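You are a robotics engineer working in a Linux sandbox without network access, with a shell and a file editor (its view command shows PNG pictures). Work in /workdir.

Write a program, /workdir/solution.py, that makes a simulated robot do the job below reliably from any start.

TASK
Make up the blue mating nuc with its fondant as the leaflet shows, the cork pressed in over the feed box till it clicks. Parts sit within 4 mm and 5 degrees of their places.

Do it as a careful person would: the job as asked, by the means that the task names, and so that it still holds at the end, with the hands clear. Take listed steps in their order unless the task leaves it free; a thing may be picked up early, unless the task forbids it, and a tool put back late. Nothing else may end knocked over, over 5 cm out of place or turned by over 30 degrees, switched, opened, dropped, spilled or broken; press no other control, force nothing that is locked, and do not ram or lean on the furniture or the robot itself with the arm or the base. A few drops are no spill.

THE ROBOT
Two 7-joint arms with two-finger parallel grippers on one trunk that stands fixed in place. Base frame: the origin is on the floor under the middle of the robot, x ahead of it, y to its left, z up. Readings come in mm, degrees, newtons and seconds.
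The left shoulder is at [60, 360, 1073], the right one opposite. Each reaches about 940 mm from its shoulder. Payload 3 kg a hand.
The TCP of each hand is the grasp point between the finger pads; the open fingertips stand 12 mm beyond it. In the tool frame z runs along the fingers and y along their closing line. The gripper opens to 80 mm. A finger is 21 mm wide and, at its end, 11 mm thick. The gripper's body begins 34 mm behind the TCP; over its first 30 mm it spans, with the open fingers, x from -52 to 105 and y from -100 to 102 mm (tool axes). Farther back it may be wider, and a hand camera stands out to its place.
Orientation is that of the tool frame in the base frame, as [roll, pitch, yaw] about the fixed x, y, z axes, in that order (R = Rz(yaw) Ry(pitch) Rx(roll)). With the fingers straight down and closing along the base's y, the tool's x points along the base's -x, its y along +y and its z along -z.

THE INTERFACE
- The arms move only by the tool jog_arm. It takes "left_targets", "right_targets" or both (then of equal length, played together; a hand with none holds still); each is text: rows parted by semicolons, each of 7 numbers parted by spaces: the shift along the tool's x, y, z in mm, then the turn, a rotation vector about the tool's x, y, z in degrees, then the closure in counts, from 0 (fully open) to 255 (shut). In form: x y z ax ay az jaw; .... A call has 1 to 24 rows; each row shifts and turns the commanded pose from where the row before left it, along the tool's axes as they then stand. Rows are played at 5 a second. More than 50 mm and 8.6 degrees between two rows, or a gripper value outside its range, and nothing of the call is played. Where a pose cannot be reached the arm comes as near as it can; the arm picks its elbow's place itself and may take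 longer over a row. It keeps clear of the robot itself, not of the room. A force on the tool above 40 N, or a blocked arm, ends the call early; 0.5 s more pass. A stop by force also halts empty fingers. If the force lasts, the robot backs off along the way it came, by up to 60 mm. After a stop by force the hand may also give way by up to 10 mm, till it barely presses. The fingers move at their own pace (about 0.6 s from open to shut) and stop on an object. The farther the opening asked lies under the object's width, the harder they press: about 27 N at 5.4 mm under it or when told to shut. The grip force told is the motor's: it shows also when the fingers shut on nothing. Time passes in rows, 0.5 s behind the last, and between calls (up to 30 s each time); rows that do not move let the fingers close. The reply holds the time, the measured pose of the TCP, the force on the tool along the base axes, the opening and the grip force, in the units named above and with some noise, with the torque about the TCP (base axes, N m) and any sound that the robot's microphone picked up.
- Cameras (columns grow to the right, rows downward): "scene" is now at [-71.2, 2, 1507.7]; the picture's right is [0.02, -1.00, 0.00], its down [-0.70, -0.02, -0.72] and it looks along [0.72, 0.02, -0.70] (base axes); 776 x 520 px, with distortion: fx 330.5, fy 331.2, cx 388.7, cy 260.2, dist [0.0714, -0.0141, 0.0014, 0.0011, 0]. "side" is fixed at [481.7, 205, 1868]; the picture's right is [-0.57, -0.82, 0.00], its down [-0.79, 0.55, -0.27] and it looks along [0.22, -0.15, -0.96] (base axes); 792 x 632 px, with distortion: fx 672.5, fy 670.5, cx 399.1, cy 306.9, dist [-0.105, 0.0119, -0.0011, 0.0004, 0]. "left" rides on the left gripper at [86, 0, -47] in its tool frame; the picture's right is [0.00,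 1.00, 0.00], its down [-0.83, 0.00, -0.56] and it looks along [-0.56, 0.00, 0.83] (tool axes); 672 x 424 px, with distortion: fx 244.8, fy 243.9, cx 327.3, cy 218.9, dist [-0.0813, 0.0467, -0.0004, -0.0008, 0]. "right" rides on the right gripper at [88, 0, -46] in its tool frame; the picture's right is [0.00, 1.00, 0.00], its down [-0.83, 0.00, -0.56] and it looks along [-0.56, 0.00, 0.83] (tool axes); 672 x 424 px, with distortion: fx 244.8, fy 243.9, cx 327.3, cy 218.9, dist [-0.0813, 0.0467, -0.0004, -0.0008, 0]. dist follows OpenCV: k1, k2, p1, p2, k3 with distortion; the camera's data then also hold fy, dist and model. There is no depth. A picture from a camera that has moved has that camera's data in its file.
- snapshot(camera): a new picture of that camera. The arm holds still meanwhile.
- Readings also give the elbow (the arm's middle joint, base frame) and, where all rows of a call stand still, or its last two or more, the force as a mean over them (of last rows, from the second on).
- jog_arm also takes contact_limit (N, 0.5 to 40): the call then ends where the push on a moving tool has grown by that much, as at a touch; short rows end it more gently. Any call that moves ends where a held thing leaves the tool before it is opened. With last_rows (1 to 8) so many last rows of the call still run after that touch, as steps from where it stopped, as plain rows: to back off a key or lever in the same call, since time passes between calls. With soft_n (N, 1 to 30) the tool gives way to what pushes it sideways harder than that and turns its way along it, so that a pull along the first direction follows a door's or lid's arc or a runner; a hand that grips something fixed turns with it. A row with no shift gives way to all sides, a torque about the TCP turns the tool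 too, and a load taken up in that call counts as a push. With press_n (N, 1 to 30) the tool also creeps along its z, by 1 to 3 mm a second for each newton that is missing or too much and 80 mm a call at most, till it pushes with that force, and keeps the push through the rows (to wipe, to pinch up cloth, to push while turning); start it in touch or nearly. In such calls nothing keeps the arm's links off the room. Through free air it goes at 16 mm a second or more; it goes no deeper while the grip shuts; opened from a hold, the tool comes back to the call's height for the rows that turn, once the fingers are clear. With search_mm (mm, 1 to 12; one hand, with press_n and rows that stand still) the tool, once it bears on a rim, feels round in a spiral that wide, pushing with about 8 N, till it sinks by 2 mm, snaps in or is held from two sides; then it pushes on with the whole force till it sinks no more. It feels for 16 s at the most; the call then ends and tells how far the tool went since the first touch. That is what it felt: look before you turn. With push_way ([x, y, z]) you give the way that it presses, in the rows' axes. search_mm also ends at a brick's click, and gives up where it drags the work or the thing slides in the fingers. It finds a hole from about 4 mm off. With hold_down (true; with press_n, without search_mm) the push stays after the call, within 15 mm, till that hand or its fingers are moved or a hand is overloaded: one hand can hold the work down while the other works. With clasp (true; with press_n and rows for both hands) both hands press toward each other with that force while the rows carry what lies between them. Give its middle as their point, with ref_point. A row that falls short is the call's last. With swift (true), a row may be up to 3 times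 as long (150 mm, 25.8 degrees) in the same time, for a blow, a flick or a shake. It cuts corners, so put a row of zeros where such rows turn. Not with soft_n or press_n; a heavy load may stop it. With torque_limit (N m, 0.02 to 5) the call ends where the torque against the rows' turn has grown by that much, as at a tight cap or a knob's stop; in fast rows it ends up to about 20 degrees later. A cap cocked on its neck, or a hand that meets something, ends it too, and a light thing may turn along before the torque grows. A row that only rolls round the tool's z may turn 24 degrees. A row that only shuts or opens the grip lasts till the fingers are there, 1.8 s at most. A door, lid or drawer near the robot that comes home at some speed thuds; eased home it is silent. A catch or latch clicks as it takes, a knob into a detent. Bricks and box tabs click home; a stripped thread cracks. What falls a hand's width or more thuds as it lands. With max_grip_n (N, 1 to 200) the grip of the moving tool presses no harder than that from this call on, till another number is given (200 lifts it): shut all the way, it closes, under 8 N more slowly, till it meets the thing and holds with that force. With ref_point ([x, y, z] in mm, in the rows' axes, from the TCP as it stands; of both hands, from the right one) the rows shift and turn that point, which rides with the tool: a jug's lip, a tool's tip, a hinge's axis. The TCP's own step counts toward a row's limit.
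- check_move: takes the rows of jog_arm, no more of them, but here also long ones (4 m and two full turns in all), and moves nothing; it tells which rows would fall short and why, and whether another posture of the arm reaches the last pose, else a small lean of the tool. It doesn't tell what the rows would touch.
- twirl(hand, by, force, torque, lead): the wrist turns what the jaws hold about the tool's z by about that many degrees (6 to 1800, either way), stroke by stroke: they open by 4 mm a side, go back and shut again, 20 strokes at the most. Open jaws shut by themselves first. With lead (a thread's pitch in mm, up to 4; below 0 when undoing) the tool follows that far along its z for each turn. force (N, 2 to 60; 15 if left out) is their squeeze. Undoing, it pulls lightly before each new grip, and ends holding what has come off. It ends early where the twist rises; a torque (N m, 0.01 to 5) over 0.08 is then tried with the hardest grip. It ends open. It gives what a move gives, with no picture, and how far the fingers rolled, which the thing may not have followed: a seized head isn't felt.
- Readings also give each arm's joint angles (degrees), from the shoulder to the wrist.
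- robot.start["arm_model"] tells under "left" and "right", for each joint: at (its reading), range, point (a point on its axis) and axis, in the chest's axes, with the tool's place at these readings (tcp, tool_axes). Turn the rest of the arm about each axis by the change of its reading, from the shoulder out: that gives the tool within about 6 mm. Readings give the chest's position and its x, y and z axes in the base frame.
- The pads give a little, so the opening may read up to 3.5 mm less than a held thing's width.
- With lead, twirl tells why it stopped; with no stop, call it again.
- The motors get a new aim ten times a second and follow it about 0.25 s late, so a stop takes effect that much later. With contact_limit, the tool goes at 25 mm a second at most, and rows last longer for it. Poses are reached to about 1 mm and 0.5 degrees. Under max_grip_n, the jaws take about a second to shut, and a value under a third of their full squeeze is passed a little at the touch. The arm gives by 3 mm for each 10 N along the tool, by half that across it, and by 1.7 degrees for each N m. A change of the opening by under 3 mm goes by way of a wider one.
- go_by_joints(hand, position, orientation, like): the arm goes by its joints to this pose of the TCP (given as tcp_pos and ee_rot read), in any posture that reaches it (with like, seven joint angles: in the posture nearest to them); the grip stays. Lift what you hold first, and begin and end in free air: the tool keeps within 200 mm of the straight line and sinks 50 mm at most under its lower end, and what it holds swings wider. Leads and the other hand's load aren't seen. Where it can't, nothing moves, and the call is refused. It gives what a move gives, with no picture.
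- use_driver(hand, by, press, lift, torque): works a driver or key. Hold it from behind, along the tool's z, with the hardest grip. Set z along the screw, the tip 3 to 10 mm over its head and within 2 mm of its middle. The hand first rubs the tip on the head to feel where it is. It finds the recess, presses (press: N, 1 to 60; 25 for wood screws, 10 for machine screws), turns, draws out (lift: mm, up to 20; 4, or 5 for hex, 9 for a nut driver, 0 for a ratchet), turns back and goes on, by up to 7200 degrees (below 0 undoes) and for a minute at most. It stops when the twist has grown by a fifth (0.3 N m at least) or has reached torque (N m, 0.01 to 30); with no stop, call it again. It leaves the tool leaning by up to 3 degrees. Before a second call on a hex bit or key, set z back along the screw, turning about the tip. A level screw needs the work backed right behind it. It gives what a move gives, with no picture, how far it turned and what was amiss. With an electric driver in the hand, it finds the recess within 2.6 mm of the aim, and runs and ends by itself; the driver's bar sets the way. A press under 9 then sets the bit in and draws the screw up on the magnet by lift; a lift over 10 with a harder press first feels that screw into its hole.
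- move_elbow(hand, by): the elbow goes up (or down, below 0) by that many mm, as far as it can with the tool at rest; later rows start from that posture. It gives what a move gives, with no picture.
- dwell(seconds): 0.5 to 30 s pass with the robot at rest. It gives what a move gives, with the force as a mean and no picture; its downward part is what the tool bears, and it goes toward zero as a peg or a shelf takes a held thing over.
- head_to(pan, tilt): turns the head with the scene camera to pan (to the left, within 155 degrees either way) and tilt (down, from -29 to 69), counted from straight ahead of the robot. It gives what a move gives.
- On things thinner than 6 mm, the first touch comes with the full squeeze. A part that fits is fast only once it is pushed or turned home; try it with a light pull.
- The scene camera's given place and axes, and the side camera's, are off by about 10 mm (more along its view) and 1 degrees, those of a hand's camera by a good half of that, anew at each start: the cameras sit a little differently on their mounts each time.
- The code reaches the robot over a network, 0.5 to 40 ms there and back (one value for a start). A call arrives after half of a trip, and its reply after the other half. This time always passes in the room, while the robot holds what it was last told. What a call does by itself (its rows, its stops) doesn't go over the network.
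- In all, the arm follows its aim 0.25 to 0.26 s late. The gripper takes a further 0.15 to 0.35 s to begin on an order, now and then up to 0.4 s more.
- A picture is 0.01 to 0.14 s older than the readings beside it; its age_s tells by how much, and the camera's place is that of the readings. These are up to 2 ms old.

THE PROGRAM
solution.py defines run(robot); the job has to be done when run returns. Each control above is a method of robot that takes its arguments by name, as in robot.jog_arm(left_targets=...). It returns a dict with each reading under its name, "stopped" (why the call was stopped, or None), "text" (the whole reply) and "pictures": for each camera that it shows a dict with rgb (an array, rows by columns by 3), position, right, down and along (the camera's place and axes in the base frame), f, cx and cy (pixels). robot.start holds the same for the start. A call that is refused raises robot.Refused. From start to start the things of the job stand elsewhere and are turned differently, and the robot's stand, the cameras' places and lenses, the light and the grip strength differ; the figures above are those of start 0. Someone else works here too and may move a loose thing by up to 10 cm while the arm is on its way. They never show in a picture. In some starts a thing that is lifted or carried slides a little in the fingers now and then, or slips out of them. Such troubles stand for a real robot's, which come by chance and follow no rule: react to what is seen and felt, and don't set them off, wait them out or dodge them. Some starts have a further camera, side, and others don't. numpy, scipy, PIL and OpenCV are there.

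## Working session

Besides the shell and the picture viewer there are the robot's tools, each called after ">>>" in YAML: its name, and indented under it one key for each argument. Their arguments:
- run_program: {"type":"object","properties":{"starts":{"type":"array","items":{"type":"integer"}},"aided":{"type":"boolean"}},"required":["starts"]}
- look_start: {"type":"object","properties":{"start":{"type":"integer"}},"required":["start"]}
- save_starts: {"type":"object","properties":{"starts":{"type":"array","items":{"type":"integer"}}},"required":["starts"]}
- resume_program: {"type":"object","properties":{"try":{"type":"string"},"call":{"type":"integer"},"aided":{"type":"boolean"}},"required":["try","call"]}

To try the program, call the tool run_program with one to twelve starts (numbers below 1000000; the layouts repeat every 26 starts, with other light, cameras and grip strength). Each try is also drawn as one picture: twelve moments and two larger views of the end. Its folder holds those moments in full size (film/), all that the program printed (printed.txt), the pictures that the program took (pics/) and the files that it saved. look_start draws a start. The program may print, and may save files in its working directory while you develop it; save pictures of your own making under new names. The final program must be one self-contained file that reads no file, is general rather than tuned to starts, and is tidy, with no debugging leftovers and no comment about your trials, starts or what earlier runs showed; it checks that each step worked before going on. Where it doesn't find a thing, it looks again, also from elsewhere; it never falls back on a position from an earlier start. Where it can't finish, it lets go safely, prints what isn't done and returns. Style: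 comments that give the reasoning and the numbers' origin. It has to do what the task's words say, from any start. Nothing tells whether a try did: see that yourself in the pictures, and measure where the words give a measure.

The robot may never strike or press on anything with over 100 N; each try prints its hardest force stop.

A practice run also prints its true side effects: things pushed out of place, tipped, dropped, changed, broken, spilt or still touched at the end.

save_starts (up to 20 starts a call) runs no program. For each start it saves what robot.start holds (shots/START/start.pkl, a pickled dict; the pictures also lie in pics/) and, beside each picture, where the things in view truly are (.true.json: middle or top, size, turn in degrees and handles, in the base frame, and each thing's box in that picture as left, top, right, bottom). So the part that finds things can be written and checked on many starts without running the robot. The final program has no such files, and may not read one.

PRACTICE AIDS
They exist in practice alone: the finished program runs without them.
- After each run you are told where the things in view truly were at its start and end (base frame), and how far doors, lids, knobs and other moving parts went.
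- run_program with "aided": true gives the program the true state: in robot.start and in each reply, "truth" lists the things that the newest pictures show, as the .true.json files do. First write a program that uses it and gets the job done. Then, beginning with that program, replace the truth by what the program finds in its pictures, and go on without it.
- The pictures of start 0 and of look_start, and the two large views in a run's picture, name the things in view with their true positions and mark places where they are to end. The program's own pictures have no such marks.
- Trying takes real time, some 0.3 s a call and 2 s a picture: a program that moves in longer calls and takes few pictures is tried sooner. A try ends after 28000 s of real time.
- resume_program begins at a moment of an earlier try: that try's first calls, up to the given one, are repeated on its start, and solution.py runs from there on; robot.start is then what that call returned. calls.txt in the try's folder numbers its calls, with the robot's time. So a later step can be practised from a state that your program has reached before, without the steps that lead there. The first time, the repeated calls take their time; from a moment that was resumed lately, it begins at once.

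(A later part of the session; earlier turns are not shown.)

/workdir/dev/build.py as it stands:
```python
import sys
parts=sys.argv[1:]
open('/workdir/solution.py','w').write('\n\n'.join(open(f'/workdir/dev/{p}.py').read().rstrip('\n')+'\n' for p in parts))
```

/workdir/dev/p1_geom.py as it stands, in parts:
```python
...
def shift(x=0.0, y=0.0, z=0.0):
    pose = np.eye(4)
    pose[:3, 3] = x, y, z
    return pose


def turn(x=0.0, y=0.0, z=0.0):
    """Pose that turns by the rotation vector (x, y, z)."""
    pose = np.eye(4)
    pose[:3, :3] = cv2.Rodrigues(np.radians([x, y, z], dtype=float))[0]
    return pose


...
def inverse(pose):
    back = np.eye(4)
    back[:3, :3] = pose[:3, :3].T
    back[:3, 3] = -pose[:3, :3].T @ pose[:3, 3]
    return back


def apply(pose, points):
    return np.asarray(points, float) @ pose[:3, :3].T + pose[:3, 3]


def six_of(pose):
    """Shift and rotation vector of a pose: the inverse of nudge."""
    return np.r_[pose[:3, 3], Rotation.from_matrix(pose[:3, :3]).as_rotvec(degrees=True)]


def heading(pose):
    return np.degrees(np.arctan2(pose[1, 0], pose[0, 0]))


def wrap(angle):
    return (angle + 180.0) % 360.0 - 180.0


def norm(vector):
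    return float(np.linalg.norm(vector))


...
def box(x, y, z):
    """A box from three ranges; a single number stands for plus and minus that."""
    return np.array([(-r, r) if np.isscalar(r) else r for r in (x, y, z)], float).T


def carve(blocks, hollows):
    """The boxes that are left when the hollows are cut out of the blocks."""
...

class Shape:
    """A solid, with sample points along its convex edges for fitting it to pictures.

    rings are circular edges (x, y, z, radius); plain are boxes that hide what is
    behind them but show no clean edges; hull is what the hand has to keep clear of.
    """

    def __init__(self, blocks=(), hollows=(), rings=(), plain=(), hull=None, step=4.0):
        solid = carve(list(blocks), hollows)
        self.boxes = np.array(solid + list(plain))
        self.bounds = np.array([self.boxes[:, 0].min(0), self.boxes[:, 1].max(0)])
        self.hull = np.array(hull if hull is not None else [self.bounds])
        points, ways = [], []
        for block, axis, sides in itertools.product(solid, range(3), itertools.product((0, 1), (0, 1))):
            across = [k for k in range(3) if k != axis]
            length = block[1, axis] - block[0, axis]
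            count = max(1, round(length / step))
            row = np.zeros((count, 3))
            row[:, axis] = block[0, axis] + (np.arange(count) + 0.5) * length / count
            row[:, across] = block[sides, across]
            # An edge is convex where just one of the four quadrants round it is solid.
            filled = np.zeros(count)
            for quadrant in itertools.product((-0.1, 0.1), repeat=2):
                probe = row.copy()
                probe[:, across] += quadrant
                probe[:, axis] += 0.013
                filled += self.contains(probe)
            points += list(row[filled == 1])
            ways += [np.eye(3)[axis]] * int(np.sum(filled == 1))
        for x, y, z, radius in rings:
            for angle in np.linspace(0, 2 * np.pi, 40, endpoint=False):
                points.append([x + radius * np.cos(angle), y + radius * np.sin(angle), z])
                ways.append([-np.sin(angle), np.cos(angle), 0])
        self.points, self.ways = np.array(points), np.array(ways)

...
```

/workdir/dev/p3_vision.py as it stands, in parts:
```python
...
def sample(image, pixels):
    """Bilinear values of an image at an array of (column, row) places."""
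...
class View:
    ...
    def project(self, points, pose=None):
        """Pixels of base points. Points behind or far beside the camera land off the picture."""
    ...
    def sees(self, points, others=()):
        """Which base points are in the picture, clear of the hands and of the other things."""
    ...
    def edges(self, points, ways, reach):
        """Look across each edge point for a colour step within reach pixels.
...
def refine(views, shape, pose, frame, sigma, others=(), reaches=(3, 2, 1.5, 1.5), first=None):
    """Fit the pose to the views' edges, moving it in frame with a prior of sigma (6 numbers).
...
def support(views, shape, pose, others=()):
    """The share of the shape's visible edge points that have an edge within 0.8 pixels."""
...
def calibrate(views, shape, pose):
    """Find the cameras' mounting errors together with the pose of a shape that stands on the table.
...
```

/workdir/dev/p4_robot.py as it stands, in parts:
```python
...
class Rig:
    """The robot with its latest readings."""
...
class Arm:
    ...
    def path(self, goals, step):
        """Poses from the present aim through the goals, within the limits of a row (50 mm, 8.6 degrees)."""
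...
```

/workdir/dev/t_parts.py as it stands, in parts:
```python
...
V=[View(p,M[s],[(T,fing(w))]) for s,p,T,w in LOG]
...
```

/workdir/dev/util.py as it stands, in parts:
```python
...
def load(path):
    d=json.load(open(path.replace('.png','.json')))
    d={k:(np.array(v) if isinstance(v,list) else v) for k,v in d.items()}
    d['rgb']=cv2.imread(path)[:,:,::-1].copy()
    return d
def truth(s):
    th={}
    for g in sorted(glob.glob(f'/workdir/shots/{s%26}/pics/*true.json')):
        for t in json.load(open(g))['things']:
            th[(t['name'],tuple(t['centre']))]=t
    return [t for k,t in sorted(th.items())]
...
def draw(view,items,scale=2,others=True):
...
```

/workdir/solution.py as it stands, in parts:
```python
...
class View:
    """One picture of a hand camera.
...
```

>>> run_program:
  starts: [1,2,3,8,9,10,18,22]
  aided: true

```text
start 1: the program ran to its end; ended at 45 s after 21 calls; force stops 0; side effects: none; picture: runs/008_start1/film.png
truly, at the start (base frame, mm): mating nuc middle [644.0, 18.0, 800.0], turned -99.0 degrees; comb frame middle [630.0, 403.0, 811.0], turned -83.0 degrees; comb frame middle [635.0, 358.0, 811.0], turned -83.0 degrees; comb frame middle [641.0, 314.0, 811.0], turned -83.0 degrees; comb frame middle [647.0, 269.0, 811.0], turned -83.0 degrees; entrance gate middle [828.0, 118.0, 801.0], turned -87.0 degrees; queen excluder middle [830.0, 63.0, 799.0], turned -87.0 degrees; vent screen middle [833.0, 8.0, 780.0], turned -87.0 degrees; feed box middle [716.0, -277.0, 790.0], turned 15.0 degrees; fondant block middle [774.0, -409.0, 783.0], turned -121.0 degrees; fondant block middle [704.0, -171.0, 783.0], turned 179.0 degrees; inner cover middle [889.0, -185.0, 750.0], turned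 -84.0 degrees; nuc roof middle [860.0, 364.0, 769.0], turned -75.0 degrees; cork middle [609.0, -236.0, 750.0], turned -169.0 degrees; frame stand middle [638.0, 336.0, 796.0], turned -83.0 degrees
truly, at the end (base frame, mm): mating nuc middle [644.0, 18.0, 800.0], turned -99.0 degrees; comb frame middle [630.0, 403.0, 811.0], turned -83.0 degrees; comb frame middle [635.0, 358.0, 811.0], turned -83.0 degrees; comb frame middle [641.0, 314.0, 811.0], turned -83.0 degrees; comb frame middle [647.0, 269.0, 811.0], turned -83.0 degrees; entrance gate middle [828.0, 118.0, 801.0], turned -87.0 degrees; queen excluder middle [830.0, 63.0, 799.0], turned -87.0 degrees; vent screen middle [833.0, 8.0, 780.0], turned -87.0 degrees; feed box middle [716.0, -277.0, 790.0], turned 15.0 degrees; fondant block middle [774.0, -409.0, 783.0], turned -121.0 degrees; fondant block middle [704.0, -171.0, 783.0], turned 179.0 degrees; inner cover middle [889.0, -185.0, 750.0], turned -84.0 degrees; nuc roof middle [860.0, 364.0, 769.0], turned -75.0 degrees; cork middle [609.0, -236.0, 750.0], turned -169.0 degrees; frame stand middle [638.0, 336.0, 796.0], turned -83.0 degrees

start 2: the program ran to its end; ended at 45 s after 21 calls; force stops 0; side effects: none; picture: runs/008_start2/film.png
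truly, at the start (base frame, mm): mating nuc middle [645.0, -66.0, 800.0], turned -92.0 degrees; comb frame middle [649.0, 288.0, 811.0], turned -91.0 degrees; comb frame middle [648.0, 243.0, 811.0], turned -91.0 degrees; comb frame middle [647.0, 198.0, 811.0], turned -91.0 degrees; comb frame middle [646.0, 153.0, 811.0], turned -91.0 degrees; entrance gate middle [839.0, -8.0, 801.0], turned -62.0 degrees; queen excluder middle [865.0, -56.0, 799.0], turned -62.0 degrees; vent screen middle [891.0, -106.0, 780.0], turned -62.0 degrees; feed box middle [648.0, -268.0, 790.0], turned -75.0 degrees; fondant block middle [623.0, -356.0, 783.0], turned 179.0 degrees; fondant block middle [642.0, -445.0, 783.0], turned -180.0 degrees; inner cover middle [840.0, -372.0, 750.0], turned -99.0 degrees; nuc roof middle [822.0, 296.0, 769.0], turned 93.0 degrees; cork middle [593.0, -512.0, 750.0], turned -120.0 degrees; frame stand middle [647.0, 221.0, 796.0], turned -91.0 degrees
truly, at the end (base frame, mm): mating nuc middle [645.0, -66.0, 800.0], turned -92.0 degrees; comb frame middle [649.0, 288.0, 811.0], turned -91.0 degrees; comb frame middle [648.0, 243.0, 811.0], turned -91.0 degrees; comb frame middle [647.0, 198.0, 811.0], turned -91.0 degrees; comb frame middle [646.0, 153.0, 811.0], turned -91.0 degrees; entrance gate middle [839.0, -8.0, 801.0], turned -62.0 degrees; queen excluder middle [865.0, -56.0, 799.0], turned -62.0 degrees; vent screen middle [891.0, -106.0, 780.0], turned -62.0 degrees; feed box middle [648.0, -268.0, 790.0], turned -75.0 degrees; fondant block middle [623.0, -356.0, 783.0], turned 179.0 degrees; fondant block middle [642.0, -445.0, 783.0], turned -180.0 degrees; inner cover middle [840.0, -372.0, 750.0], turned -99.0 degrees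; nuc roof middle [822.0, 296.0, 769.0], turned 93.0 degrees; cork middle [593.0, -512.0, 750.0], turned -120.0 degrees; comb honey pack middle [655.0, 620.0, 749.0], turned -85.0 degrees

start 3: the program ran to its end; ended at 45 s after 21 calls; force stops 0; side effects: none; picture: runs/008_start3/film.png
truly, at the start (base frame, mm): mating nuc middle [676.0, -74.0, 800.0], turned -94.0 degrees; comb frame middle [642.0, 325.0, 811.0], turned -83.0 degrees; comb frame middle [648.0, 280.0, 811.0], turned -83.0 degrees; comb frame middle [653.0, 236.0, 811.0], turned -83.0 degrees; comb frame middle [659.0, 191.0, 811.0], turned -83.0 degrees; entrance gate middle [837.0, 24.0, 801.0], turned -90.0 degrees; queen excluder middle [836.0, -31.0, 799.0], turned -90.0 degrees; vent screen middle [836.0, -87.0, 780.0], turned -90.0 degrees; feed box middle [629.0, -281.0, 790.0], turned 96.0 degrees; fondant block middle [595.0, -371.0, 783.0], turned -24.0 degrees; fondant block middle [629.0, -546.0, 783.0], turned -45.0 degrees; inner cover middle [843.0, -437.0, 750.0], turned -4.0 degrees; nuc roof middle [829.0, 291.0, 769.0], turned 89.0 degrees; cork middle [605.0, -455.0, 750.0], turned 57.0 degrees; frame stand middle [651.0, 258.0, 796.0], turned -83.0 degrees; slotted block middle [836.0, -33.0, 753.0], turned -90.0 degrees
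truly, at the end (base frame, mm): mating nuc middle [676.0, -74.0, 800.0], turned -94.0 degrees; comb frame middle [642.0, 325.0, 811.0], turned -83.0 degrees; comb frame middle [648.0, 280.0, 811.0], turned -83.0 degrees; comb frame middle [653.0, 236.0, 811.0], turned -83.0 degrees; comb frame middle [659.0, 191.0, 811.0], turned -83.0 degrees; entrance gate middle [837.0, 24.0, 801.0], turned -90.0 degrees; queen excluder middle [836.0, -31.0, 799.0], turned -90.0 degrees; vent screen middle [836.0, -87.0, 780.0], turned -90.0 degrees; feed box middle [629.0, -281.0, 790.0], turned 96.0 degrees; fondant block middle [595.0, -371.0, 783.0], turned -24.0 degrees; fondant block middle [629.0, -546.0, 783.0], turned -45.0 degrees; inner cover middle [843.0, -437.0, 750.0], turned -4.0 degrees; nuc roof middle [829.0, 291.0, 769.0], turned 89.0 degrees; cork middle [605.0, -455.0, 750.0], turned 57.0 degrees; comb honey pack middle [655.0, 620.0, 749.0], turned -85.0 degrees; frame stand middle [651.0, 258.0, 796.0], turned -83.0 degrees

start 8: the program ran to its end; ended at 43 s after 21 calls; force stops 0; side effects: none; picture: runs/008_start8/film.png
truly, at the start (base frame, mm): mating nuc middle [658.0, -172.0, 800.0], turned -79.0 degrees; comb frame middle [641.0, 170.0, 811.0], turned -88.0 degrees; comb frame middle [643.0, 125.0, 811.0], turned -88.0 degrees; comb frame middle [644.0, 80.0, 811.0], turned -88.0 degrees; comb frame middle [646.0, 35.0, 811.0], turned -88.0 degrees; entrance gate middle [830.0, -86.0, 801.0], turned -84.0 degrees; queen excluder middle [836.0, -141.0, 799.0], turned -84.0 degrees; vent screen middle [842.0, -196.0, 780.0], turned -84.0 degrees; feed box middle [614.0, -469.0, 790.0], turned 171.0 degrees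; fondant block middle [895.0, -285.0, 783.0], turned 68.0 degrees; fondant block middle [597.0, -591.0, 783.0], turned 140.0 degrees; inner cover middle [920.0, -483.0, 750.0], turned 12.0 degrees; nuc roof middle [831.0, 195.0, 769.0], turned 84.0 degrees; cork middle [726.0, -429.0, 750.0], turned 175.0 degrees; frame stand middle [643.0, 103.0, 796.0], turned -88.0 degrees
truly, at the end (base frame, mm): mating nuc middle [658.0, -172.0, 800.0], turned -79.0 degrees; comb frame middle [641.0, 170.0, 811.0], turned -88.0 degrees; comb frame middle [643.0, 125.0, 811.0], turned -88.0 degrees; comb frame middle [644.0, 80.0, 811.0], turned -88.0 degrees; comb frame middle [646.0, 35.0, 811.0], turned -88.0 degrees; entrance gate middle [830.0, -86.0, 801.0], turned -84.0 degrees; queen excluder middle [836.0, -141.0, 799.0], turned -84.0 degrees; vent screen middle [842.0, -196.0, 780.0], turned -84.0 degrees; feed box middle [614.0, -469.0, 790.0], turned 171.0 degrees; fondant block middle [895.0, -285.0, 783.0], turned 68.0 degrees; fondant block middle [597.0, -591.0, 783.0], turned 140.0 degrees; inner cover middle [920.0, -483.0, 750.0], turned 12.0 degrees; nuc roof middle [831.0, 195.0, 769.0], turned 84.0 degrees; cork middle [726.0, -429.0, 750.0], turned 175.0 degrees; frame stand middle [643.0, 103.0, 796.0], turned -88.0 degrees

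start 9: the program ran to its end; ended at 45 s after 21 calls; force stops 0; side effects: none; picture: runs/008_start9/film.png
truly, at the start (base frame, mm): mating nuc middle [660.0, 92.0, 800.0], turned -90.0 degrees; comb frame middle [648.0, 413.0, 811.0], turned -96.0 degrees; comb frame middle [643.0, 369.0, 811.0], turned -96.0 degrees; comb frame middle [637.0, 324.0, 811.0], turned -96.0 degrees; comb frame middle [632.0, 279.0, 811.0], turned -96.0 degrees; entrance gate middle [808.0, 146.0, 801.0], turned -82.0 degrees; queen excluder middle [816.0, 91.0, 799.0], turned -82.0 degrees; vent screen middle [823.0, 36.0, 780.0], turned -82.0 degrees; feed box middle [622.0, -142.0, 790.0], turned 166.0 degrees; fondant block middle [629.0, -271.0, 783.0], turned -22.0 degrees; fondant block middle [706.0, -185.0, 783.0], turned 88.0 degrees; inner cover middle [845.0, -176.0, 750.0], turned -87.0 degrees; nuc roof middle [847.0, 338.0, 769.0], turned -98.0 degrees; cork middle [554.0, 28.0, 750.0], turned -87.0 degrees; frame stand middle [640.0, 346.0, 796.0], turned -96.0 degrees; slotted block middle [816.0, 89.0, 753.0], turned -82.0 degrees
truly, at the end (base frame, mm): mating nuc middle [660.0, 92.0, 800.0], turned -90.0 degrees; comb frame middle [648.0, 413.0, 811.0], turned -96.0 degrees; comb frame middle [643.0, 369.0, 811.0], turned -96.0 degrees; comb frame middle [637.0, 324.0, 811.0], turned -96.0 degrees; comb frame middle [632.0, 279.0, 811.0], turned -96.0 degrees; entrance gate middle [808.0, 146.0, 801.0], turned -82.0 degrees; queen excluder middle [816.0, 91.0, 799.0], turned -82.0 degrees; vent screen middle [823.0, 36.0, 780.0], turned -82.0 degrees; feed box middle [622.0, -142.0, 790.0], turned 166.0 degrees; fondant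 block middle [629.0, -271.0, 783.0], turned -22.0 degrees; fondant block middle [706.0, -185.0, 783.0], turned 88.0 degrees; inner cover middle [845.0, -176.0, 750.0], turned -87.0 degrees; nuc roof middle [847.0, 338.0, 769.0], turned -98.0 degrees; cork middle [554.0, 28.0, 750.0], turned -87.0 degrees; frame stand middle [640.0, 346.0, 796.0], turned -96.0 degrees

start 10: the program ran to its end; ended at 44 s after 21 calls; force stops 0; side effects: none; picture: runs/008_start10/film.png
truly, at the start (base frame, mm): mating nuc middle [655.0, 115.0, 800.0], turned -93.0 degrees; comb frame middle [661.0, 439.0, 811.0], turned -96.0 degrees; comb frame middle [656.0, 394.0, 811.0], turned -96.0 degrees; comb frame middle [651.0, 350.0, 811.0], turned -96.0 degrees; comb frame middle [647.0, 305.0, 811.0], turned -96.0 degrees; entrance gate middle [832.0, 116.0, 801.0], turned -65.0 degrees; queen excluder middle [855.0, 66.0, 799.0], turned -65.0 degrees; vent screen middle [879.0, 16.0, 780.0], turned -65.0 degrees; feed box middle [634.0, -163.0, 790.0], turned -89.0 degrees; fondant block middle [768.0, -366.0, 783.0], turned 121.0 degrees; fondant block middle [591.0, -379.0, 783.0], turned 17.0 degrees; inner cover middle [814.0, -190.0, 750.0], turned -89.0 degrees; nuc roof middle [847.0, 344.0, 769.0], turned -89.0 degrees; cork middle [636.0, -305.0, 750.0], turned 47.0 degrees; frame stand middle [654.0, 372.0, 796.0], turned -96.0 degrees; slotted block middle [856.0, 64.0, 753.0], turned -65.0 degrees
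truly, at the end (base frame, mm): mating nuc middle [655.0, 115.0, 800.0], turned -93.0 degrees; comb frame middle [661.0, 439.0, 811.0], turned -96.0 degrees; comb frame middle [656.0, 394.0, 811.0], turned -96.0 degrees; comb frame middle [651.0, 350.0, 811.0], turned -96.0 degrees; comb frame middle [647.0, 305.0, 811.0], turned -96.0 degrees; entrance gate middle [832.0, 116.0, 801.0], turned -65.0 degrees; queen excluder middle [855.0, 66.0, 799.0], turned -65.0 degrees; vent screen middle [879.0, 16.0, 780.0], turned -65.0 degrees; feed box middle [634.0, -163.0, 790.0], turned -89.0 degrees; fondant block middle [768.0, -366.0, 783.0], turned 121.0 degrees; fondant block middle [591.0, -379.0, 783.0], turned 17.0 degrees; inner cover middle [814.0, -190.0, 750.0], turned -89.0 degrees; nuc roof middle [847.0, 344.0, 769.0], turned -89.0 degrees; cork middle [636.0, -305.0, 750.0], turned 47.0 degrees; frame stand middle [654.0, 372.0, 796.0], turned -96.0 degrees

start 18: the program ran to its end; ended at 44 s after 21 calls; force stops 0; side effects: none; picture: runs/008_start18/film.png
truly, at the start (base frame, mm): mating nuc middle [660.0, 33.0, 800.0], turned -87.0 degrees; comb frame middle [644.0, 365.0, 811.0], turned -95.0 degrees; comb frame middle [640.0, 320.0, 811.0], turned -95.0 degrees; comb frame middle [635.0, 275.0, 811.0], turned -95.0 degrees; comb frame middle [631.0, 230.0, 811.0], turned -95.0 degrees; entrance gate middle [887.0, 91.0, 801.0], turned -109.0 degrees; queen excluder middle [869.0, 39.0, 799.0], turned -109.0 degrees; vent screen middle [851.0, -14.0, 780.0], turned -109.0 degrees; feed box middle [674.0, -185.0, 790.0], turned -94.0 degrees; fondant block middle [649.0, -272.0, 783.0], turned -177.0 degrees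; fondant block middle [657.0, -445.0, 783.0], turned 55.0 degrees; inner cover middle [849.0, -235.0, 750.0], turned -79.0 degrees; nuc roof middle [848.0, 291.0, 769.0], turned -94.0 degrees; cork middle [639.0, -342.0, 750.0], turned -177.0 degrees; comb honey pack middle [655.0, 720.0, 749.0], turned -85.0 degrees
truly, at the end (base frame, mm): mating nuc middle [660.0, 33.0, 800.0], turned -87.0 degrees; comb frame middle [644.0, 365.0, 811.0], turned -95.0 degrees; comb frame middle [640.0, 320.0, 811.0], turned -95.0 degrees; comb frame middle [635.0, 275.0, 811.0], turned -95.0 degrees; comb frame middle [631.0, 230.0, 811.0], turned -95.0 degrees; entrance gate middle [887.0, 91.0, 801.0], turned -109.0 degrees; queen excluder middle [869.0, 39.0, 799.0], turned -109.0 degrees; vent screen middle [851.0, -14.0, 780.0], turned -109.0 degrees; feed box middle [674.0, -185.0, 790.0], turned -94.0 degrees; fondant block middle [649.0, -272.0, 783.0], turned -177.0 degrees; fondant block middle [657.0, -445.0, 783.0], turned 55.0 degrees; inner cover middle [849.0, -235.0, 750.0], turned -79.0 degrees; nuc roof middle [848.0, 291.0, 769.0], turned -94.0 degrees; cork middle [639.0, -342.0, 750.0], turned -177.0 degrees; frame stand middle [637.0, 298.0, 796.0], turned -95.0 degrees

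start 22: the program ran to its end; ended at 44 s after 21 calls; force stops 0; side effects: none; picture: runs/008_start22/film.png
truly, at the start (base frame, mm): mating nuc middle [639.0, 161.0, 800.0], turned -97.0 degrees; comb frame middle [673.0, 514.0, 811.0], turned -88.0 degrees; comb frame middle [674.0, 469.0, 811.0], turned -88.0 degrees; comb frame middle [675.0, 424.0, 811.0], turned -88.0 degrees; comb frame middle [677.0, 379.0, 811.0], turned -88.0 degrees; entrance gate middle [811.0, 160.0, 801.0], turned -94.0 degrees; queen excluder middle [807.0, 105.0, 799.0], turned -94.0 degrees; vent screen middle [804.0, 50.0, 780.0], turned -94.0 degrees; feed box middle [634.0, -72.0, 790.0], turned -95.0 degrees; fondant block middle [704.0, -302.0, 783.0], turned 12.0 degrees; fondant block middle [594.0, -155.0, 783.0], turned -96.0 degrees; inner cover middle [845.0, -149.0, 750.0], turned 98.0 degrees; nuc roof middle [949.0, 472.0, 769.0], turned 107.0 degrees; cork middle [609.0, -240.0, 750.0], turned 51.0 degrees; frame stand middle [675.0, 446.0, 796.0], turned -88.0 degrees; slotted block middle [807.0, 103.0, 753.0], turned -94.0 degrees
truly, at the end (base frame, mm): mating nuc middle [639.0, 161.0, 800.0], turned -97.0 degrees; comb frame middle [673.0, 514.0, 811.0], turned -88.0 degrees; comb frame middle [674.0, 469.0, 811.0], turned -88.0 degrees; comb frame middle [675.0, 424.0, 811.0], turned -88.0 degrees; comb frame middle [677.0, 379.0, 811.0], turned -88.0 degrees; entrance gate middle [811.0, 160.0, 801.0], turned -94.0 degrees; queen excluder middle [807.0, 105.0, 799.0], turned -94.0 degrees; vent screen middle [804.0, 50.0, 780.0], turned -94.0 degrees; feed box middle [634.0, -72.0, 790.0], turned -95.0 degrees; fondant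 block middle [704.0, -302.0, 783.0], turned 12.0 degrees; fondant block middle [594.0, -155.0, 783.0], turned -96.0 degrees; inner cover middle [845.0, -149.0, 750.0], turned 98.0 degrees; nuc roof middle [949.0, 472.0, 769.0], turned 107.0 degrees; cork middle [609.0, -240.0, 750.0], turned 51.0 degrees; frame stand middle [675.0, 446.0, 796.0], turned -88.0 degrees
```

```bash
cd /workdir
python3 -c "
import cv2,numpy as np,pickle
ims=[]
for s in (1,3,8,9,10,22):
    L=pickle.load(open('runs/008_start%d/log.pkl'%s,'rb'))
    ims.append(np.hstack([L[0]['rgb'][:320,:,::-1],L[1]['rgb'][:320,:,::-1]]))
cv2.imwrite('tmp/a.png',np.vstack(ims))
"
```

```text
(no output)
```

View /workdir/tmp/a.png

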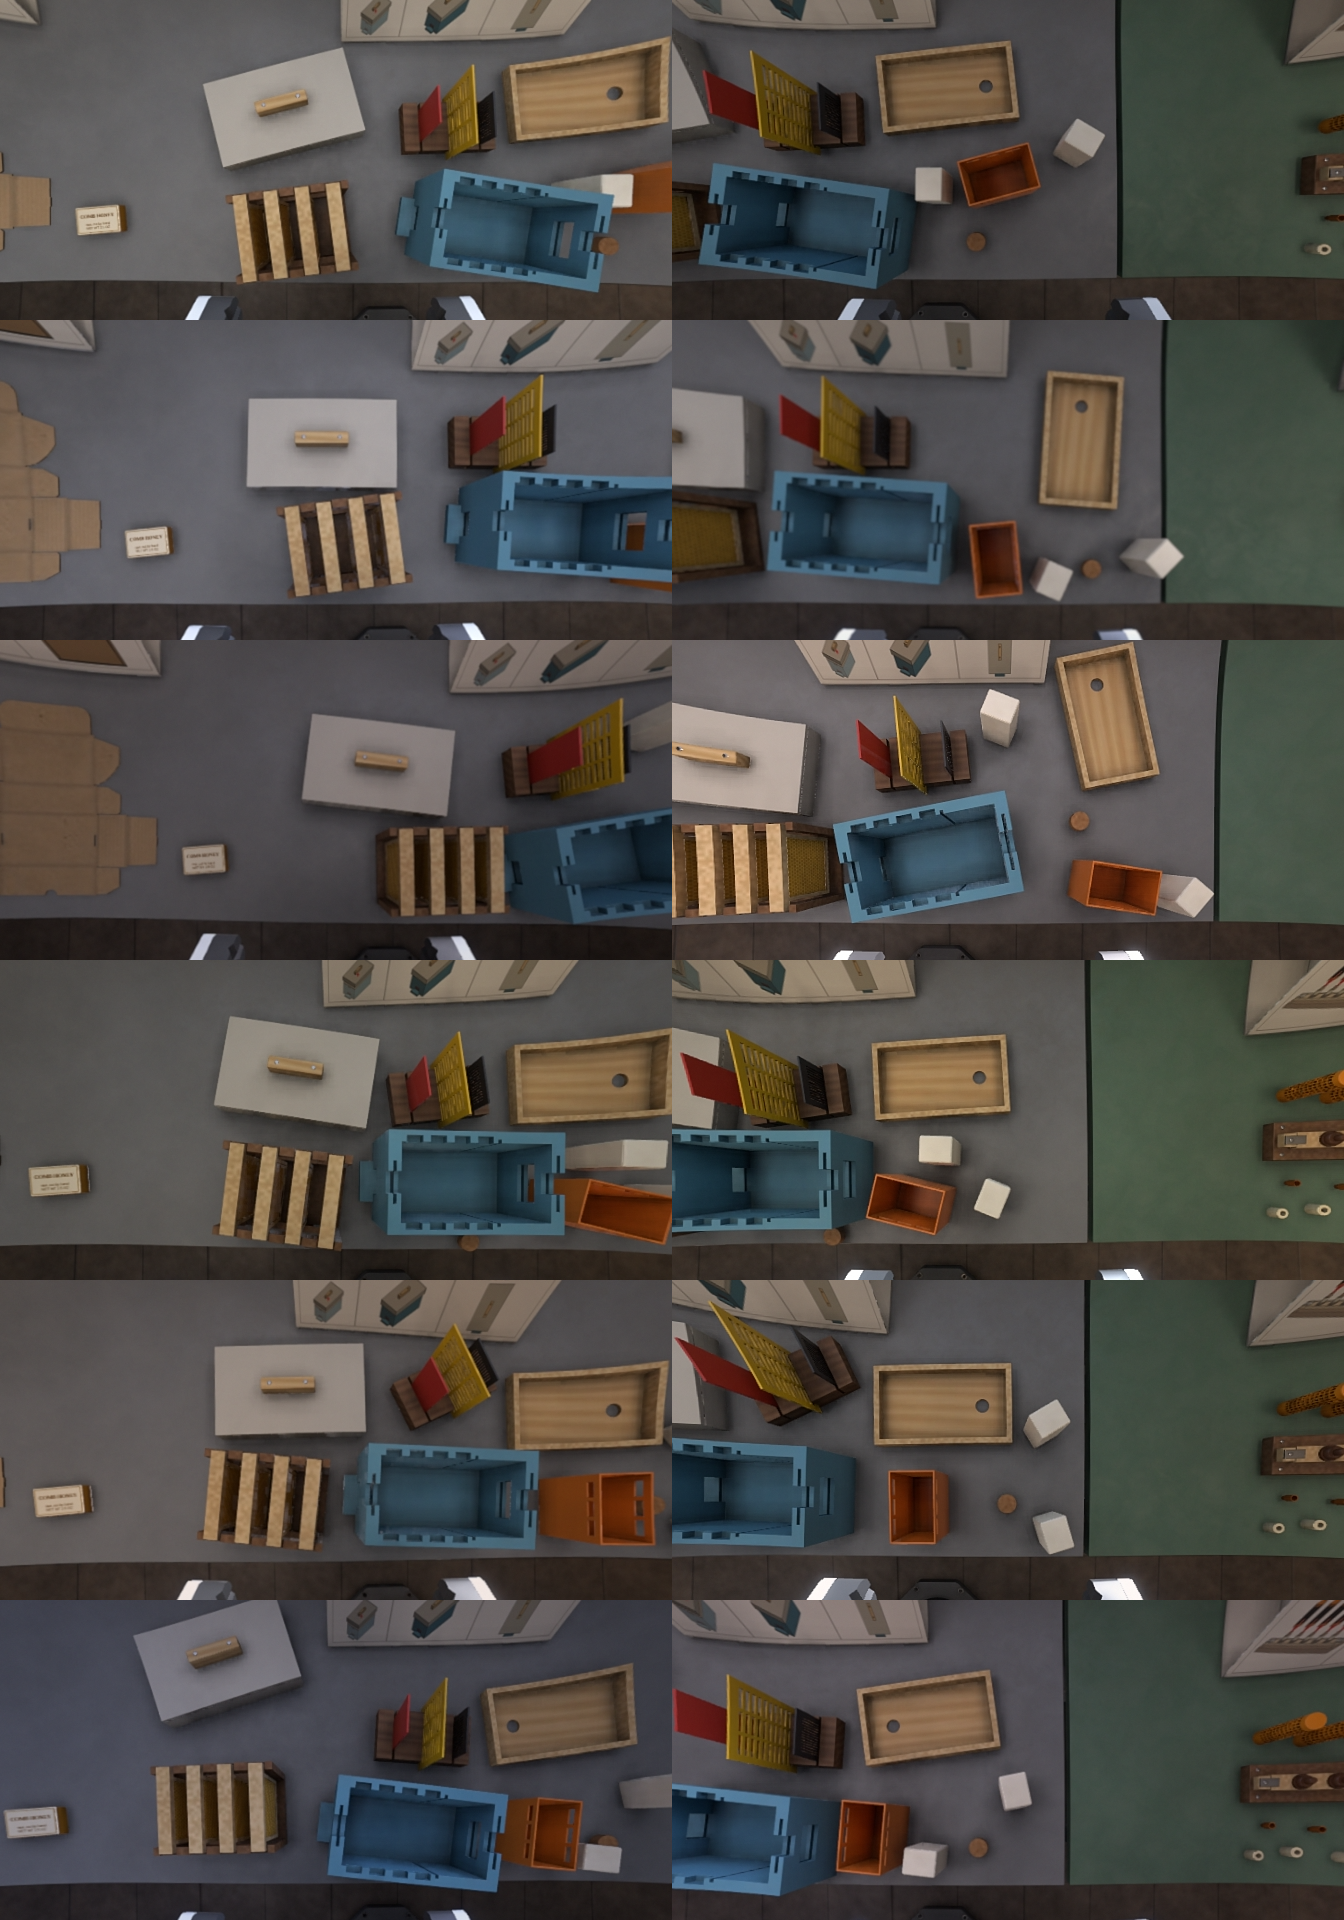

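```bash
cd /workdir; cat > dev/p2_parts.py <<'E'
TABLE=740.
NUC = Shape([box(123,71,(0,120))],[box(105,55,(10,121)), box((-116.2,-111.8),29.2,(8,121)), box((111.8,116.2),39.2,(50,121)), box((30,34.4),60,(10,121)),
         box((-124,-104),15,(104,121)), box((104,124),15,(104,121))]+[box((x-11.2,x+11.2),64.3,(110,121)) for x in (-87,-54,-21,12)])
E
cat > tmp/t.py <<'E'
exec(open('dev/t_cal0.py').read())
STAND=Shape([box(90,(54,66),(92,112)),box(90,(-66,-54),(92,112))],[box((x-11,x+11),70,(108,113)) for x in (-67.5,-22.5,22.5,67.5)])
FRAME=Shape([box(10,63,(84,94))],plain=[box(6,52,(0,84))])
T=shift(656,320,740)@turn(z=-87)
vs=[V[i] for i in (14,15,17,18)]
F=[refine(vs,FRAME,T@shift(x,0,24),T@shift(x,0,24),[3,3,1,1,1,2]) for x in (-67.5,-22.5,22.5,67.5)]
for f in F: print(six_of(inverse(T)@f),support(vs,FRAME,f))
T=shift(*np.mean([f[:3,3] for f in F],0)[:2],740)@turn(z=np.mean([heading(f) for f in F]))
oth=[(f,FRAME.boxes) for f in F]
print(support(vs,STAND,T,oth))
def crop(v,c,r,items,s=3):
    im=draw(v,items,s); im=np.clip(im*1.5,0,255).astype(np.uint8); u=(v.project(np.array(c,float))*s).astype(int)
    im=cv2.copyMakeBorder(im,r,r,r,r,0); return im[u[1]:u[1]+2*r,u[0]:u[0]+2*r]
it=[(STAND,T)]+[(FRAME,f) for f in F]
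cv2.imwrite('tmp/a.png',np.vstack([np.hstack([crop(V[15],[656,320,830],350,it,2.4),crop(V[18],[656,340,810],350,it,3)]),np.hstack([crop(V[17],[656,320,810],350,it,2.4),crop(V[16],[858,320,790],350,[],4)])]))
E
python3 tmp/t.py
```

```text
[-67.07   0.08  23.88  -0.14  -0.3   -0.05] 0.8899297423887588
[-23.23   0.38  24.11   0.02   0.38   0.  ] 0.8031319910514542
[22.47  0.49 24.03  0.05 -0.    0.08] 0.9502262443438914
[67.85  0.4  24.    0.01 -0.23  0.07] 0.9053708439897699
0.6537610619469026
```

View /workdir/tmp/a.png

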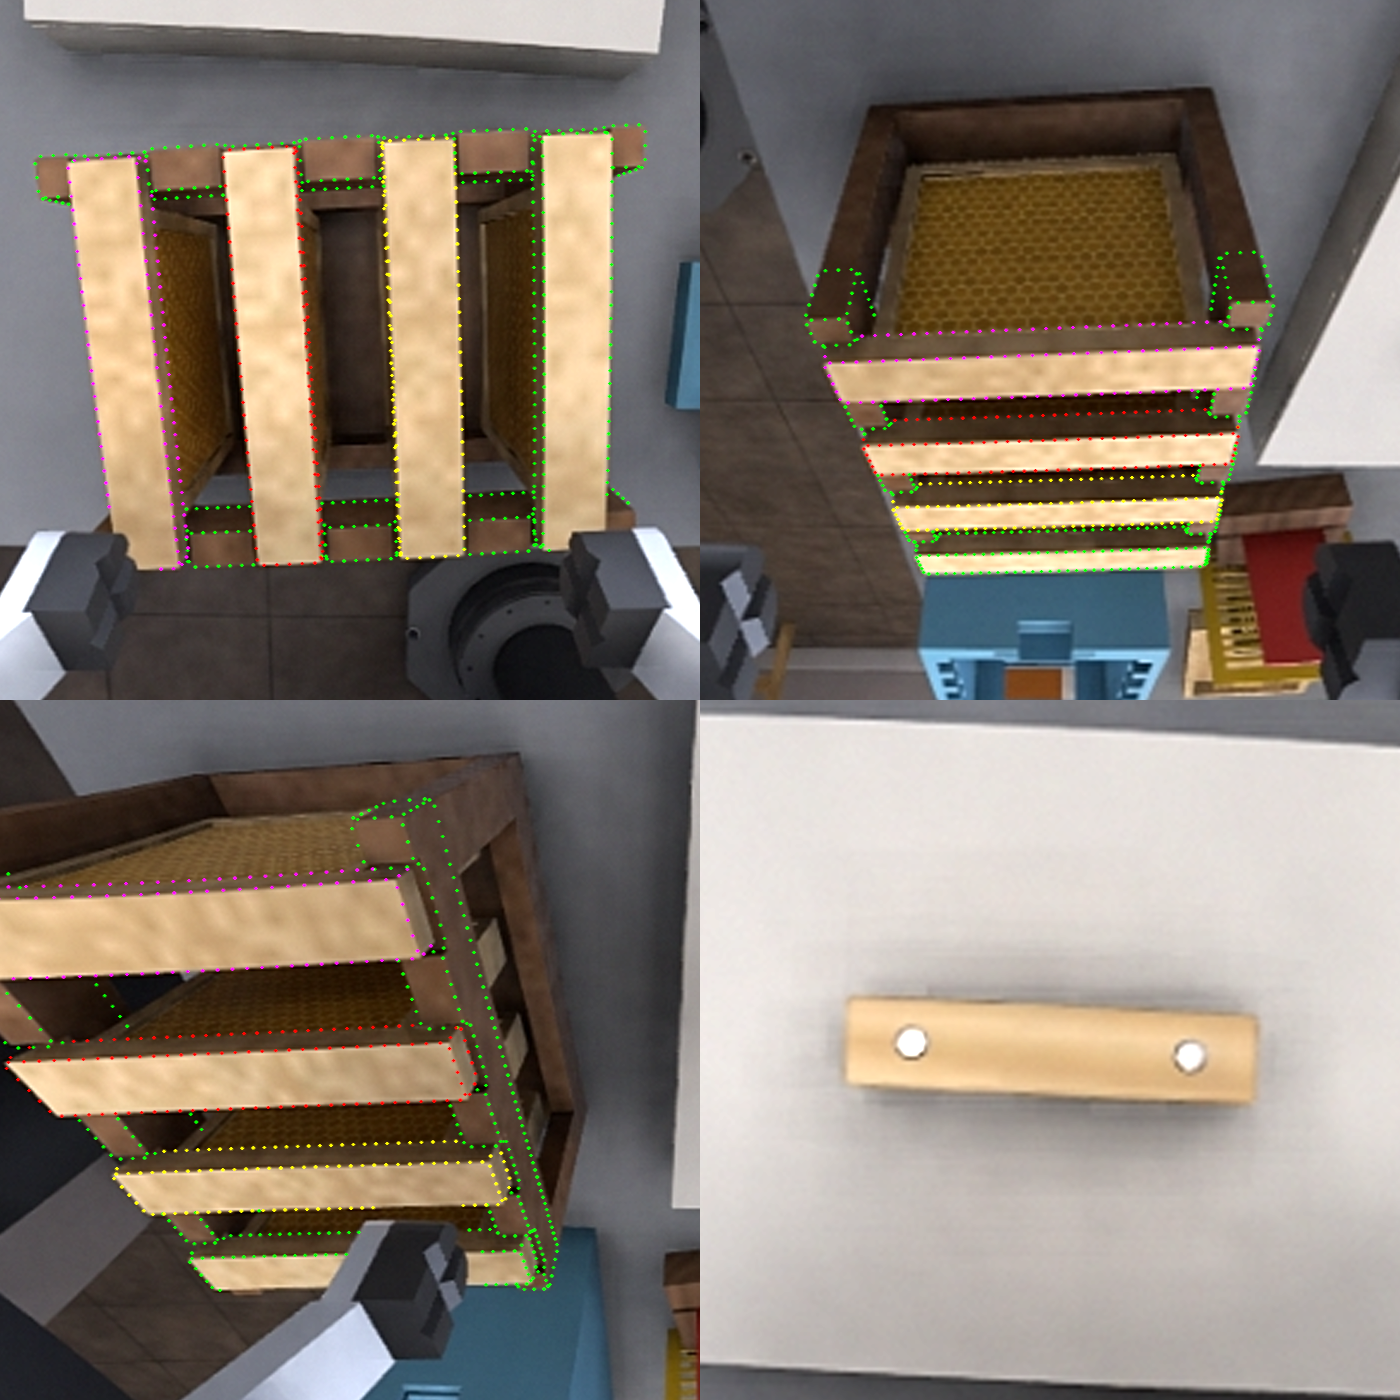

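```bash
cd /workdir; python3 - <<'E'
s=open('dev/p1_geom.py').read()
old=s[s.index("class Shape:"):s.index("        points, ways = [], []")]
new='''class Shape:
    """A solid, with sample points along its convex edges and within it for fitting it to pictures.

    rings are circular edges (x, y, z, radius); plain are boxes that belong to it but
    show no clean edges.
    """

    def __init__(self, blocks=(), hollows=(), rings=(), plain=(), step=4.0):
        solid = carve(list(blocks), hollows)
        self.boxes = np.array(solid + list(plain))
        self.bounds = np.array([self.boxes[:, 0].min(0), self.boxes[:, 1].max(0)])
        self.middle, self.size = self.bounds.mean(0), self.bounds[1] - self.bounds[0]
        # Seen from anywhere, a point within the solid is covered by the solid's own colour.
        cell = norm(self.size) / 14
        core = [point for block in solid or plain
                for point in itertools.product(*(cells(low, high, cell) for low, high in block.T))]
        self.core = np.array(core)[::len(core) // 90 + 1]
'''
s=s.replace(old,new)
s=s.replace('''            length = block[1, axis] - block[0, axis]
            count = max(1, round(length / step))
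            row = np.zeros((count, 3))
            row[:, axis] = block[0, axis] + (np.arange(count) + 0.5) * length / count
''','''            along = cells(*block[:, axis], step)
            row = np.zeros((len(along), 3))
            row[:, axis] = along
''').replace("filled = np.zeros(count)","filled = np.zeros(len(row))")
s=s.replace('''class Shape:''','''def cells(low, high, step):
    """The middles of the equal cells, about step long, between low and high."""
    count = max(1, round((high - low) / step))
    return low + (np.arange(count) + 0.5) * (high - low) / count


class Shape:''')
open('dev/p1_geom.py','w').write(s)
E
cat > dev/p2_parts.py <<'E'
TABLE=740.
NUC = Shape([box(123,71,(0,120))],[box(105,55,(10,121)), box((-116.2,-111.8),29.2,(8,121)), box((111.8,116.2),39.2,(50,121)), box((30,34.4),60,(10,121)),
         box((-124,-104),15,(104,121)), box((104,124),15,(104,121))]+[box((x-11.2,x+11.2),64.3,(110,121)) for x in (-87,-54,-21,12)])
GATE=Shape([box(1.5,28,(0,110))]);EXCLUDER=Shape([box(1.5,59,(0,106))]);VENT=Shape([box(1.5,38,(0,68))])
BLOCK=Shape([box(85,45,(0,26))],[box((x-2.2,x+2.2),46,(6,27)) for x in (-55,0,55)])
FEED=Shape([box(34,54,(0,100))],[box(31.5,51.5,(2.5,101))])
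FONDANT=Shape([box(26,21,(0,86))])
FRAME=Shape([box(10,63,(84,94))],plain=[box(6,52,(0,84))])
STAND=Shape([box(90,66,(0,112))],[box(91,54,(20,113)),box(78,54,(-1,21))]+[box((x-11,x+11),70,(108,113)) for x in (-67.5,-22.5,22.5,67.5)])
COVER=Shape([box(123,71,(0,21))],[box(113,61,(5,22))],rings=[(70,0,5,12)])
ROOF=Shape([box(131,79,(0,36))],plain=[box(45,10,(36,58))])
CORK=Shape(rings=[(0,0,20,17)],plain=[box(12,12,(0,20))])
E
cat > dev/t_load.py <<'E'
import sys,time;sys.path.insert(0,'dev')
from util import *
def loadviews(path):
    L=pickle.load(open(path,'rb'));V=[]
    for d in L:
        v=View.__new__(View);v.__dict__.update(d);v.rgb=v.rgb.astype(np.float32);v.maps={};V.append(v)
    return V
def truepose(t):
    T=shift(t['centre'][0],t['centre'][1],t['foot_top_z'][0])@turn(z=t['yaw'])
    if t['name']=='mating nuc': T=T@shift(12)
    if t['size'][0]==3: T=T@shift(0,0,t['size'][2]/2)@turn(y=-2)@shift(0,0,-t['size'][2]/2)
    return T
E
cat > tmp/t.py <<'E'
exec(open('dev/t_load.py').read())
for f in ['p1_geom','p2_parts','p3_vision']: exec(open(f'dev/{f}.py').read())
SH={'mating nuc':NUC,'comb frame':FRAME,'entrance gate':GATE,'queen excluder':EXCLUDER,'vent screen':VENT,'feed box':FEED,'fondant block':FONDANT,'inner cover':COVER,'nuc roof':ROOF,'cork':CORK,'frame stand':STAND,'slotted block':BLOCK}
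from collections import defaultdict
C=defaultdict(list);CAL={}
for s in (1,2,3,8,9,10,18,22):
    V=loadviews(f'runs/008_start{s}/log.pkl');T=[t for t in truth(s) if t['name'] in SH]
    items=[(t['name'],SH[t['name']],truepose(t)) for t in T]
    TN=[p for n,_,p in items if n=='mating nuc'][0];t0=time.time()
    T2=calibrate(V[2:],NUC,TN); CAL[s]=(T2,V[0].mount[0],V[1].mount[0])
    print(s,six_of(inverse(TN)@T2)[[0,1,5]],six_of(V[0].mount[0]),six_of(V[1].mount[0]),np.array([support([v],NUC,T2) for v in V]),round(time.time()-t0,1))
    white={}
    for v in V[:2]:
        g=np.array([[x,y,740] for x in range(560,1000,10) for y in range(-450,450,10)],float)
        g=g[v.sees(g,[(p,sh.boxes) for n,sh,p in items])]
        white[v.side]=np.median(sample(v.rgb,v.project(g)),0)
    print('   white',white)
    for v in V:
        for k,(n,sh,p) in enumerate(items+[('table',None,None)]):
            oth=[(q,s_.boxes) for j,(_,s_,q) in enumerate(items) if j!=k]
            P=apply(p,sh.core) if sh else np.array([[x,y,740] for x in range(560,1000,30) for y in range(-450,450,30)],float)
            P=P[v.sees(P,oth)]
            if len(P)>8: C[n].append(sample(v.rgb,v.project(P))/white[v.side])
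pickle.dump(CAL,open('tmp/cal008.pkl','wb'))
for n,L in C.items():
    a=np.vstack(L).astype(np.float32);h=cv2.cvtColor(a[None],cv2.COLOR_RGB2HSV)[0]
    m=np.median(h[:,0]);hh=m+wrap(h[:,0]-m)
    print('%16s'%n,len(a),'H',np.percentile(hh,[5,20,50,80,95]).round(0),'S',np.percentile(h[:,1],[5,20,50,80,95]),'V',np.percentile(h[:,2],[5,20,50,80,95]))
E
python3 tmp/t.py
```

```text
1 [0.13 0.07 0.19] [-1.7   2.54 -4.02  0.13 -0.56  0.01] [-1.26  3.66  6.86 -0.66 -0.02  0.3 ] [0.88 0.94 0.94 0.94 0.94 0.94 0.95 0.94] 3.6
   white {'left': array([87.25, 85.85, 86.61], dtype=float32), 'right': array([70. , 68. , 69.7], dtype=float32)}
2 [ 0.07  0.19 -0.34] [ 3.09 -0.7  -1.43  0.66  0.04  0.71] [ 1.49  1.71 -0.08 -0.34 -0.05  0.71] [0.8  0.9  0.94 0.95 0.95 0.95 0.91 0.96] 3.3
   white {'left': array([92.  , 91.4 , 93.64], dtype=float32), 'right': array([79.62, 77.84, 79.84], dtype=float32)}
3 [-0.4   0.14 -0.19] [-0.73  0.99  0.32  0.36 -0.32  0.49] [ 3.56 -0.62  3.36  0.02  0.31 -0.09] [0.85 0.76 0.92 0.9  0.93 0.84 0.85 0.91] 3.2
   white {'left': array([92.31, 92.21, 98.31], dtype=float32), 'right': array([78.  , 76.93, 80.13], dtype=float32)}
8 [-0.19  0.34 -0.37] [-1.95  0.78 -9.14 -0.03 -0.36 -0.44] [ 3.21 -0.78  5.16 -0.36  0.38  0.04] [0.54 0.92 0.92 0.89 0.92 0.96 0.95 0.96] 3.3
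   white {'left': array([70.96, 68.  , 71.19], dtype=float32), 'right': array([95.42, 90.24, 91.22], dtype=float32)}
9 [-0.12  0.09  0.08] [-2.96 -1.97 14.67  0.15  0.07 -0.56] [ 2.29 -1.92  1.05 -0.17 -0.01  0.04] [0.87 0.79 0.97 0.97 0.92 0.96 0.91 0.95] 3.3
   white {'left': array([73.  , 71.19, 69.05], dtype=float32), 'right': array([90.62, 87.75, 83.81], dtype=float32)}
10 [-0.5   0.25  0.39] [-2.58  3.09  2.98 -0.1   0.08  0.54] [ 7.83  2.91  7.97 -1.27  0.25 -0.06] [0.83 0.9  0.94 0.93 0.91 0.95 0.93 0.93] 3.6
   white {'left': array([72.66, 69.21, 68.73], dtype=float32), 'right': array([78.03, 75.58, 76.  ], dtype=float32)}
18 [-0.45  0.06 -0.36] [-3.76 -0.25  6.1  -0.38 -0.13 -0.07] [ 1.23  4.08 -2.71  0.35  0.78 -0.04] [0.63 0.82 0.91 0.91 0.93 0.91 0.85 0.91] 3.4
   white {'left': array([88.2 , 83.72, 87.95], dtype=float32), 'right': array([73.09, 72.82, 78.31], dtype=float32)}
22 [ 0.1  -0.4   0.16] [ 1.94 -3.42 -0.2  -0.51  0.05  0.57] [-0.66 -5.4   4.05 -0.38 -0.09  0.55] [0.81 0.72 0.94 0.93 0.93 0.94 0.9  0.92] 3.3
   white {'left': array([60.78, 61.41, 69.92], dtype=float32), 'right': array([78.38, 75.79, 80.36], dtype=float32)}
      comb frame 2194 H [32. 34. 36. 37. 38.] S [0.34 0.36 0.39 0.43 0.55] V [0.85 1.22 2.01 2.31 2.6 ]
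            cork 2053 H [24. 26. 27. 28. 30.] S [0.29 0.49 0.52 0.54 0.57] V [0.47 0.66 1.09 1.34 1.43]
   entrance gate 3581 H [ 2.  4.  6.  9. 15.] S [0.51 0.65 0.76 0.83 0.9 ] V [0.48 0.74 1.01 1.26 1.52]
        feed box 3316 H [19. 21. 23. 26. 27.] S [0.58 0.7  0.81 0.91 0.96] V [0.75 0.98 1.24 1.48 1.79]
   fondant block 3305 H [24. 32. 40. 44. 53.] S [0.07 0.1  0.14 0.19 0.28] V [1.13 1.38 1.76 2.27 2.48]
     frame stand 928 H [21. 24. 26. 28. 31.] S [0.33 0.44 0.49 0.55 0.67] V [0.26 0.44 0.57 0.78 1.21]
     inner cover 2141 H [32. 33. 34. 35. 36.] S [0.36 0.41 0.44 0.46 0.53] V [0.93 1.27 1.65 1.86 2.06]
      mating nuc 5389 H [197. 199. 201. 203. 205.] S [0.39 0.42 0.48 0.57 0.64] V [0.44 0.71 1.01 1.49 1.92]
        nuc roof 2934 H [32. 36. 40. 43. 48.] S [0.06 0.08 0.09 0.11 0.41] V [0.76 1.25 1.86 2.05 2.27]
  queen excluder 2389 H [37. 41. 42. 44. 45.] S [0.54 0.64 0.74 0.84 0.91] V [0.67 0.97 1.24 1.56 2.01]
     vent screen 2147 H [-120.    1.   19.   26.   33.] S [0.04 0.08 0.3  0.45 0.64] V [0.14 0.22 0.34 0.58 0.77]
           table 7424 H [ 23.  39. 202. 253. 358.] S [0.   0.01 0.02 0.05 0.39] V [0.6  0.82 1.   1.11 1.26]
   slotted block 1181 H [18. 21. 23. 25. 28.] S [0.32 0.37 0.4  0.45 0.59] V [0.33 0.61 0.77 0.92 1.09]
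```

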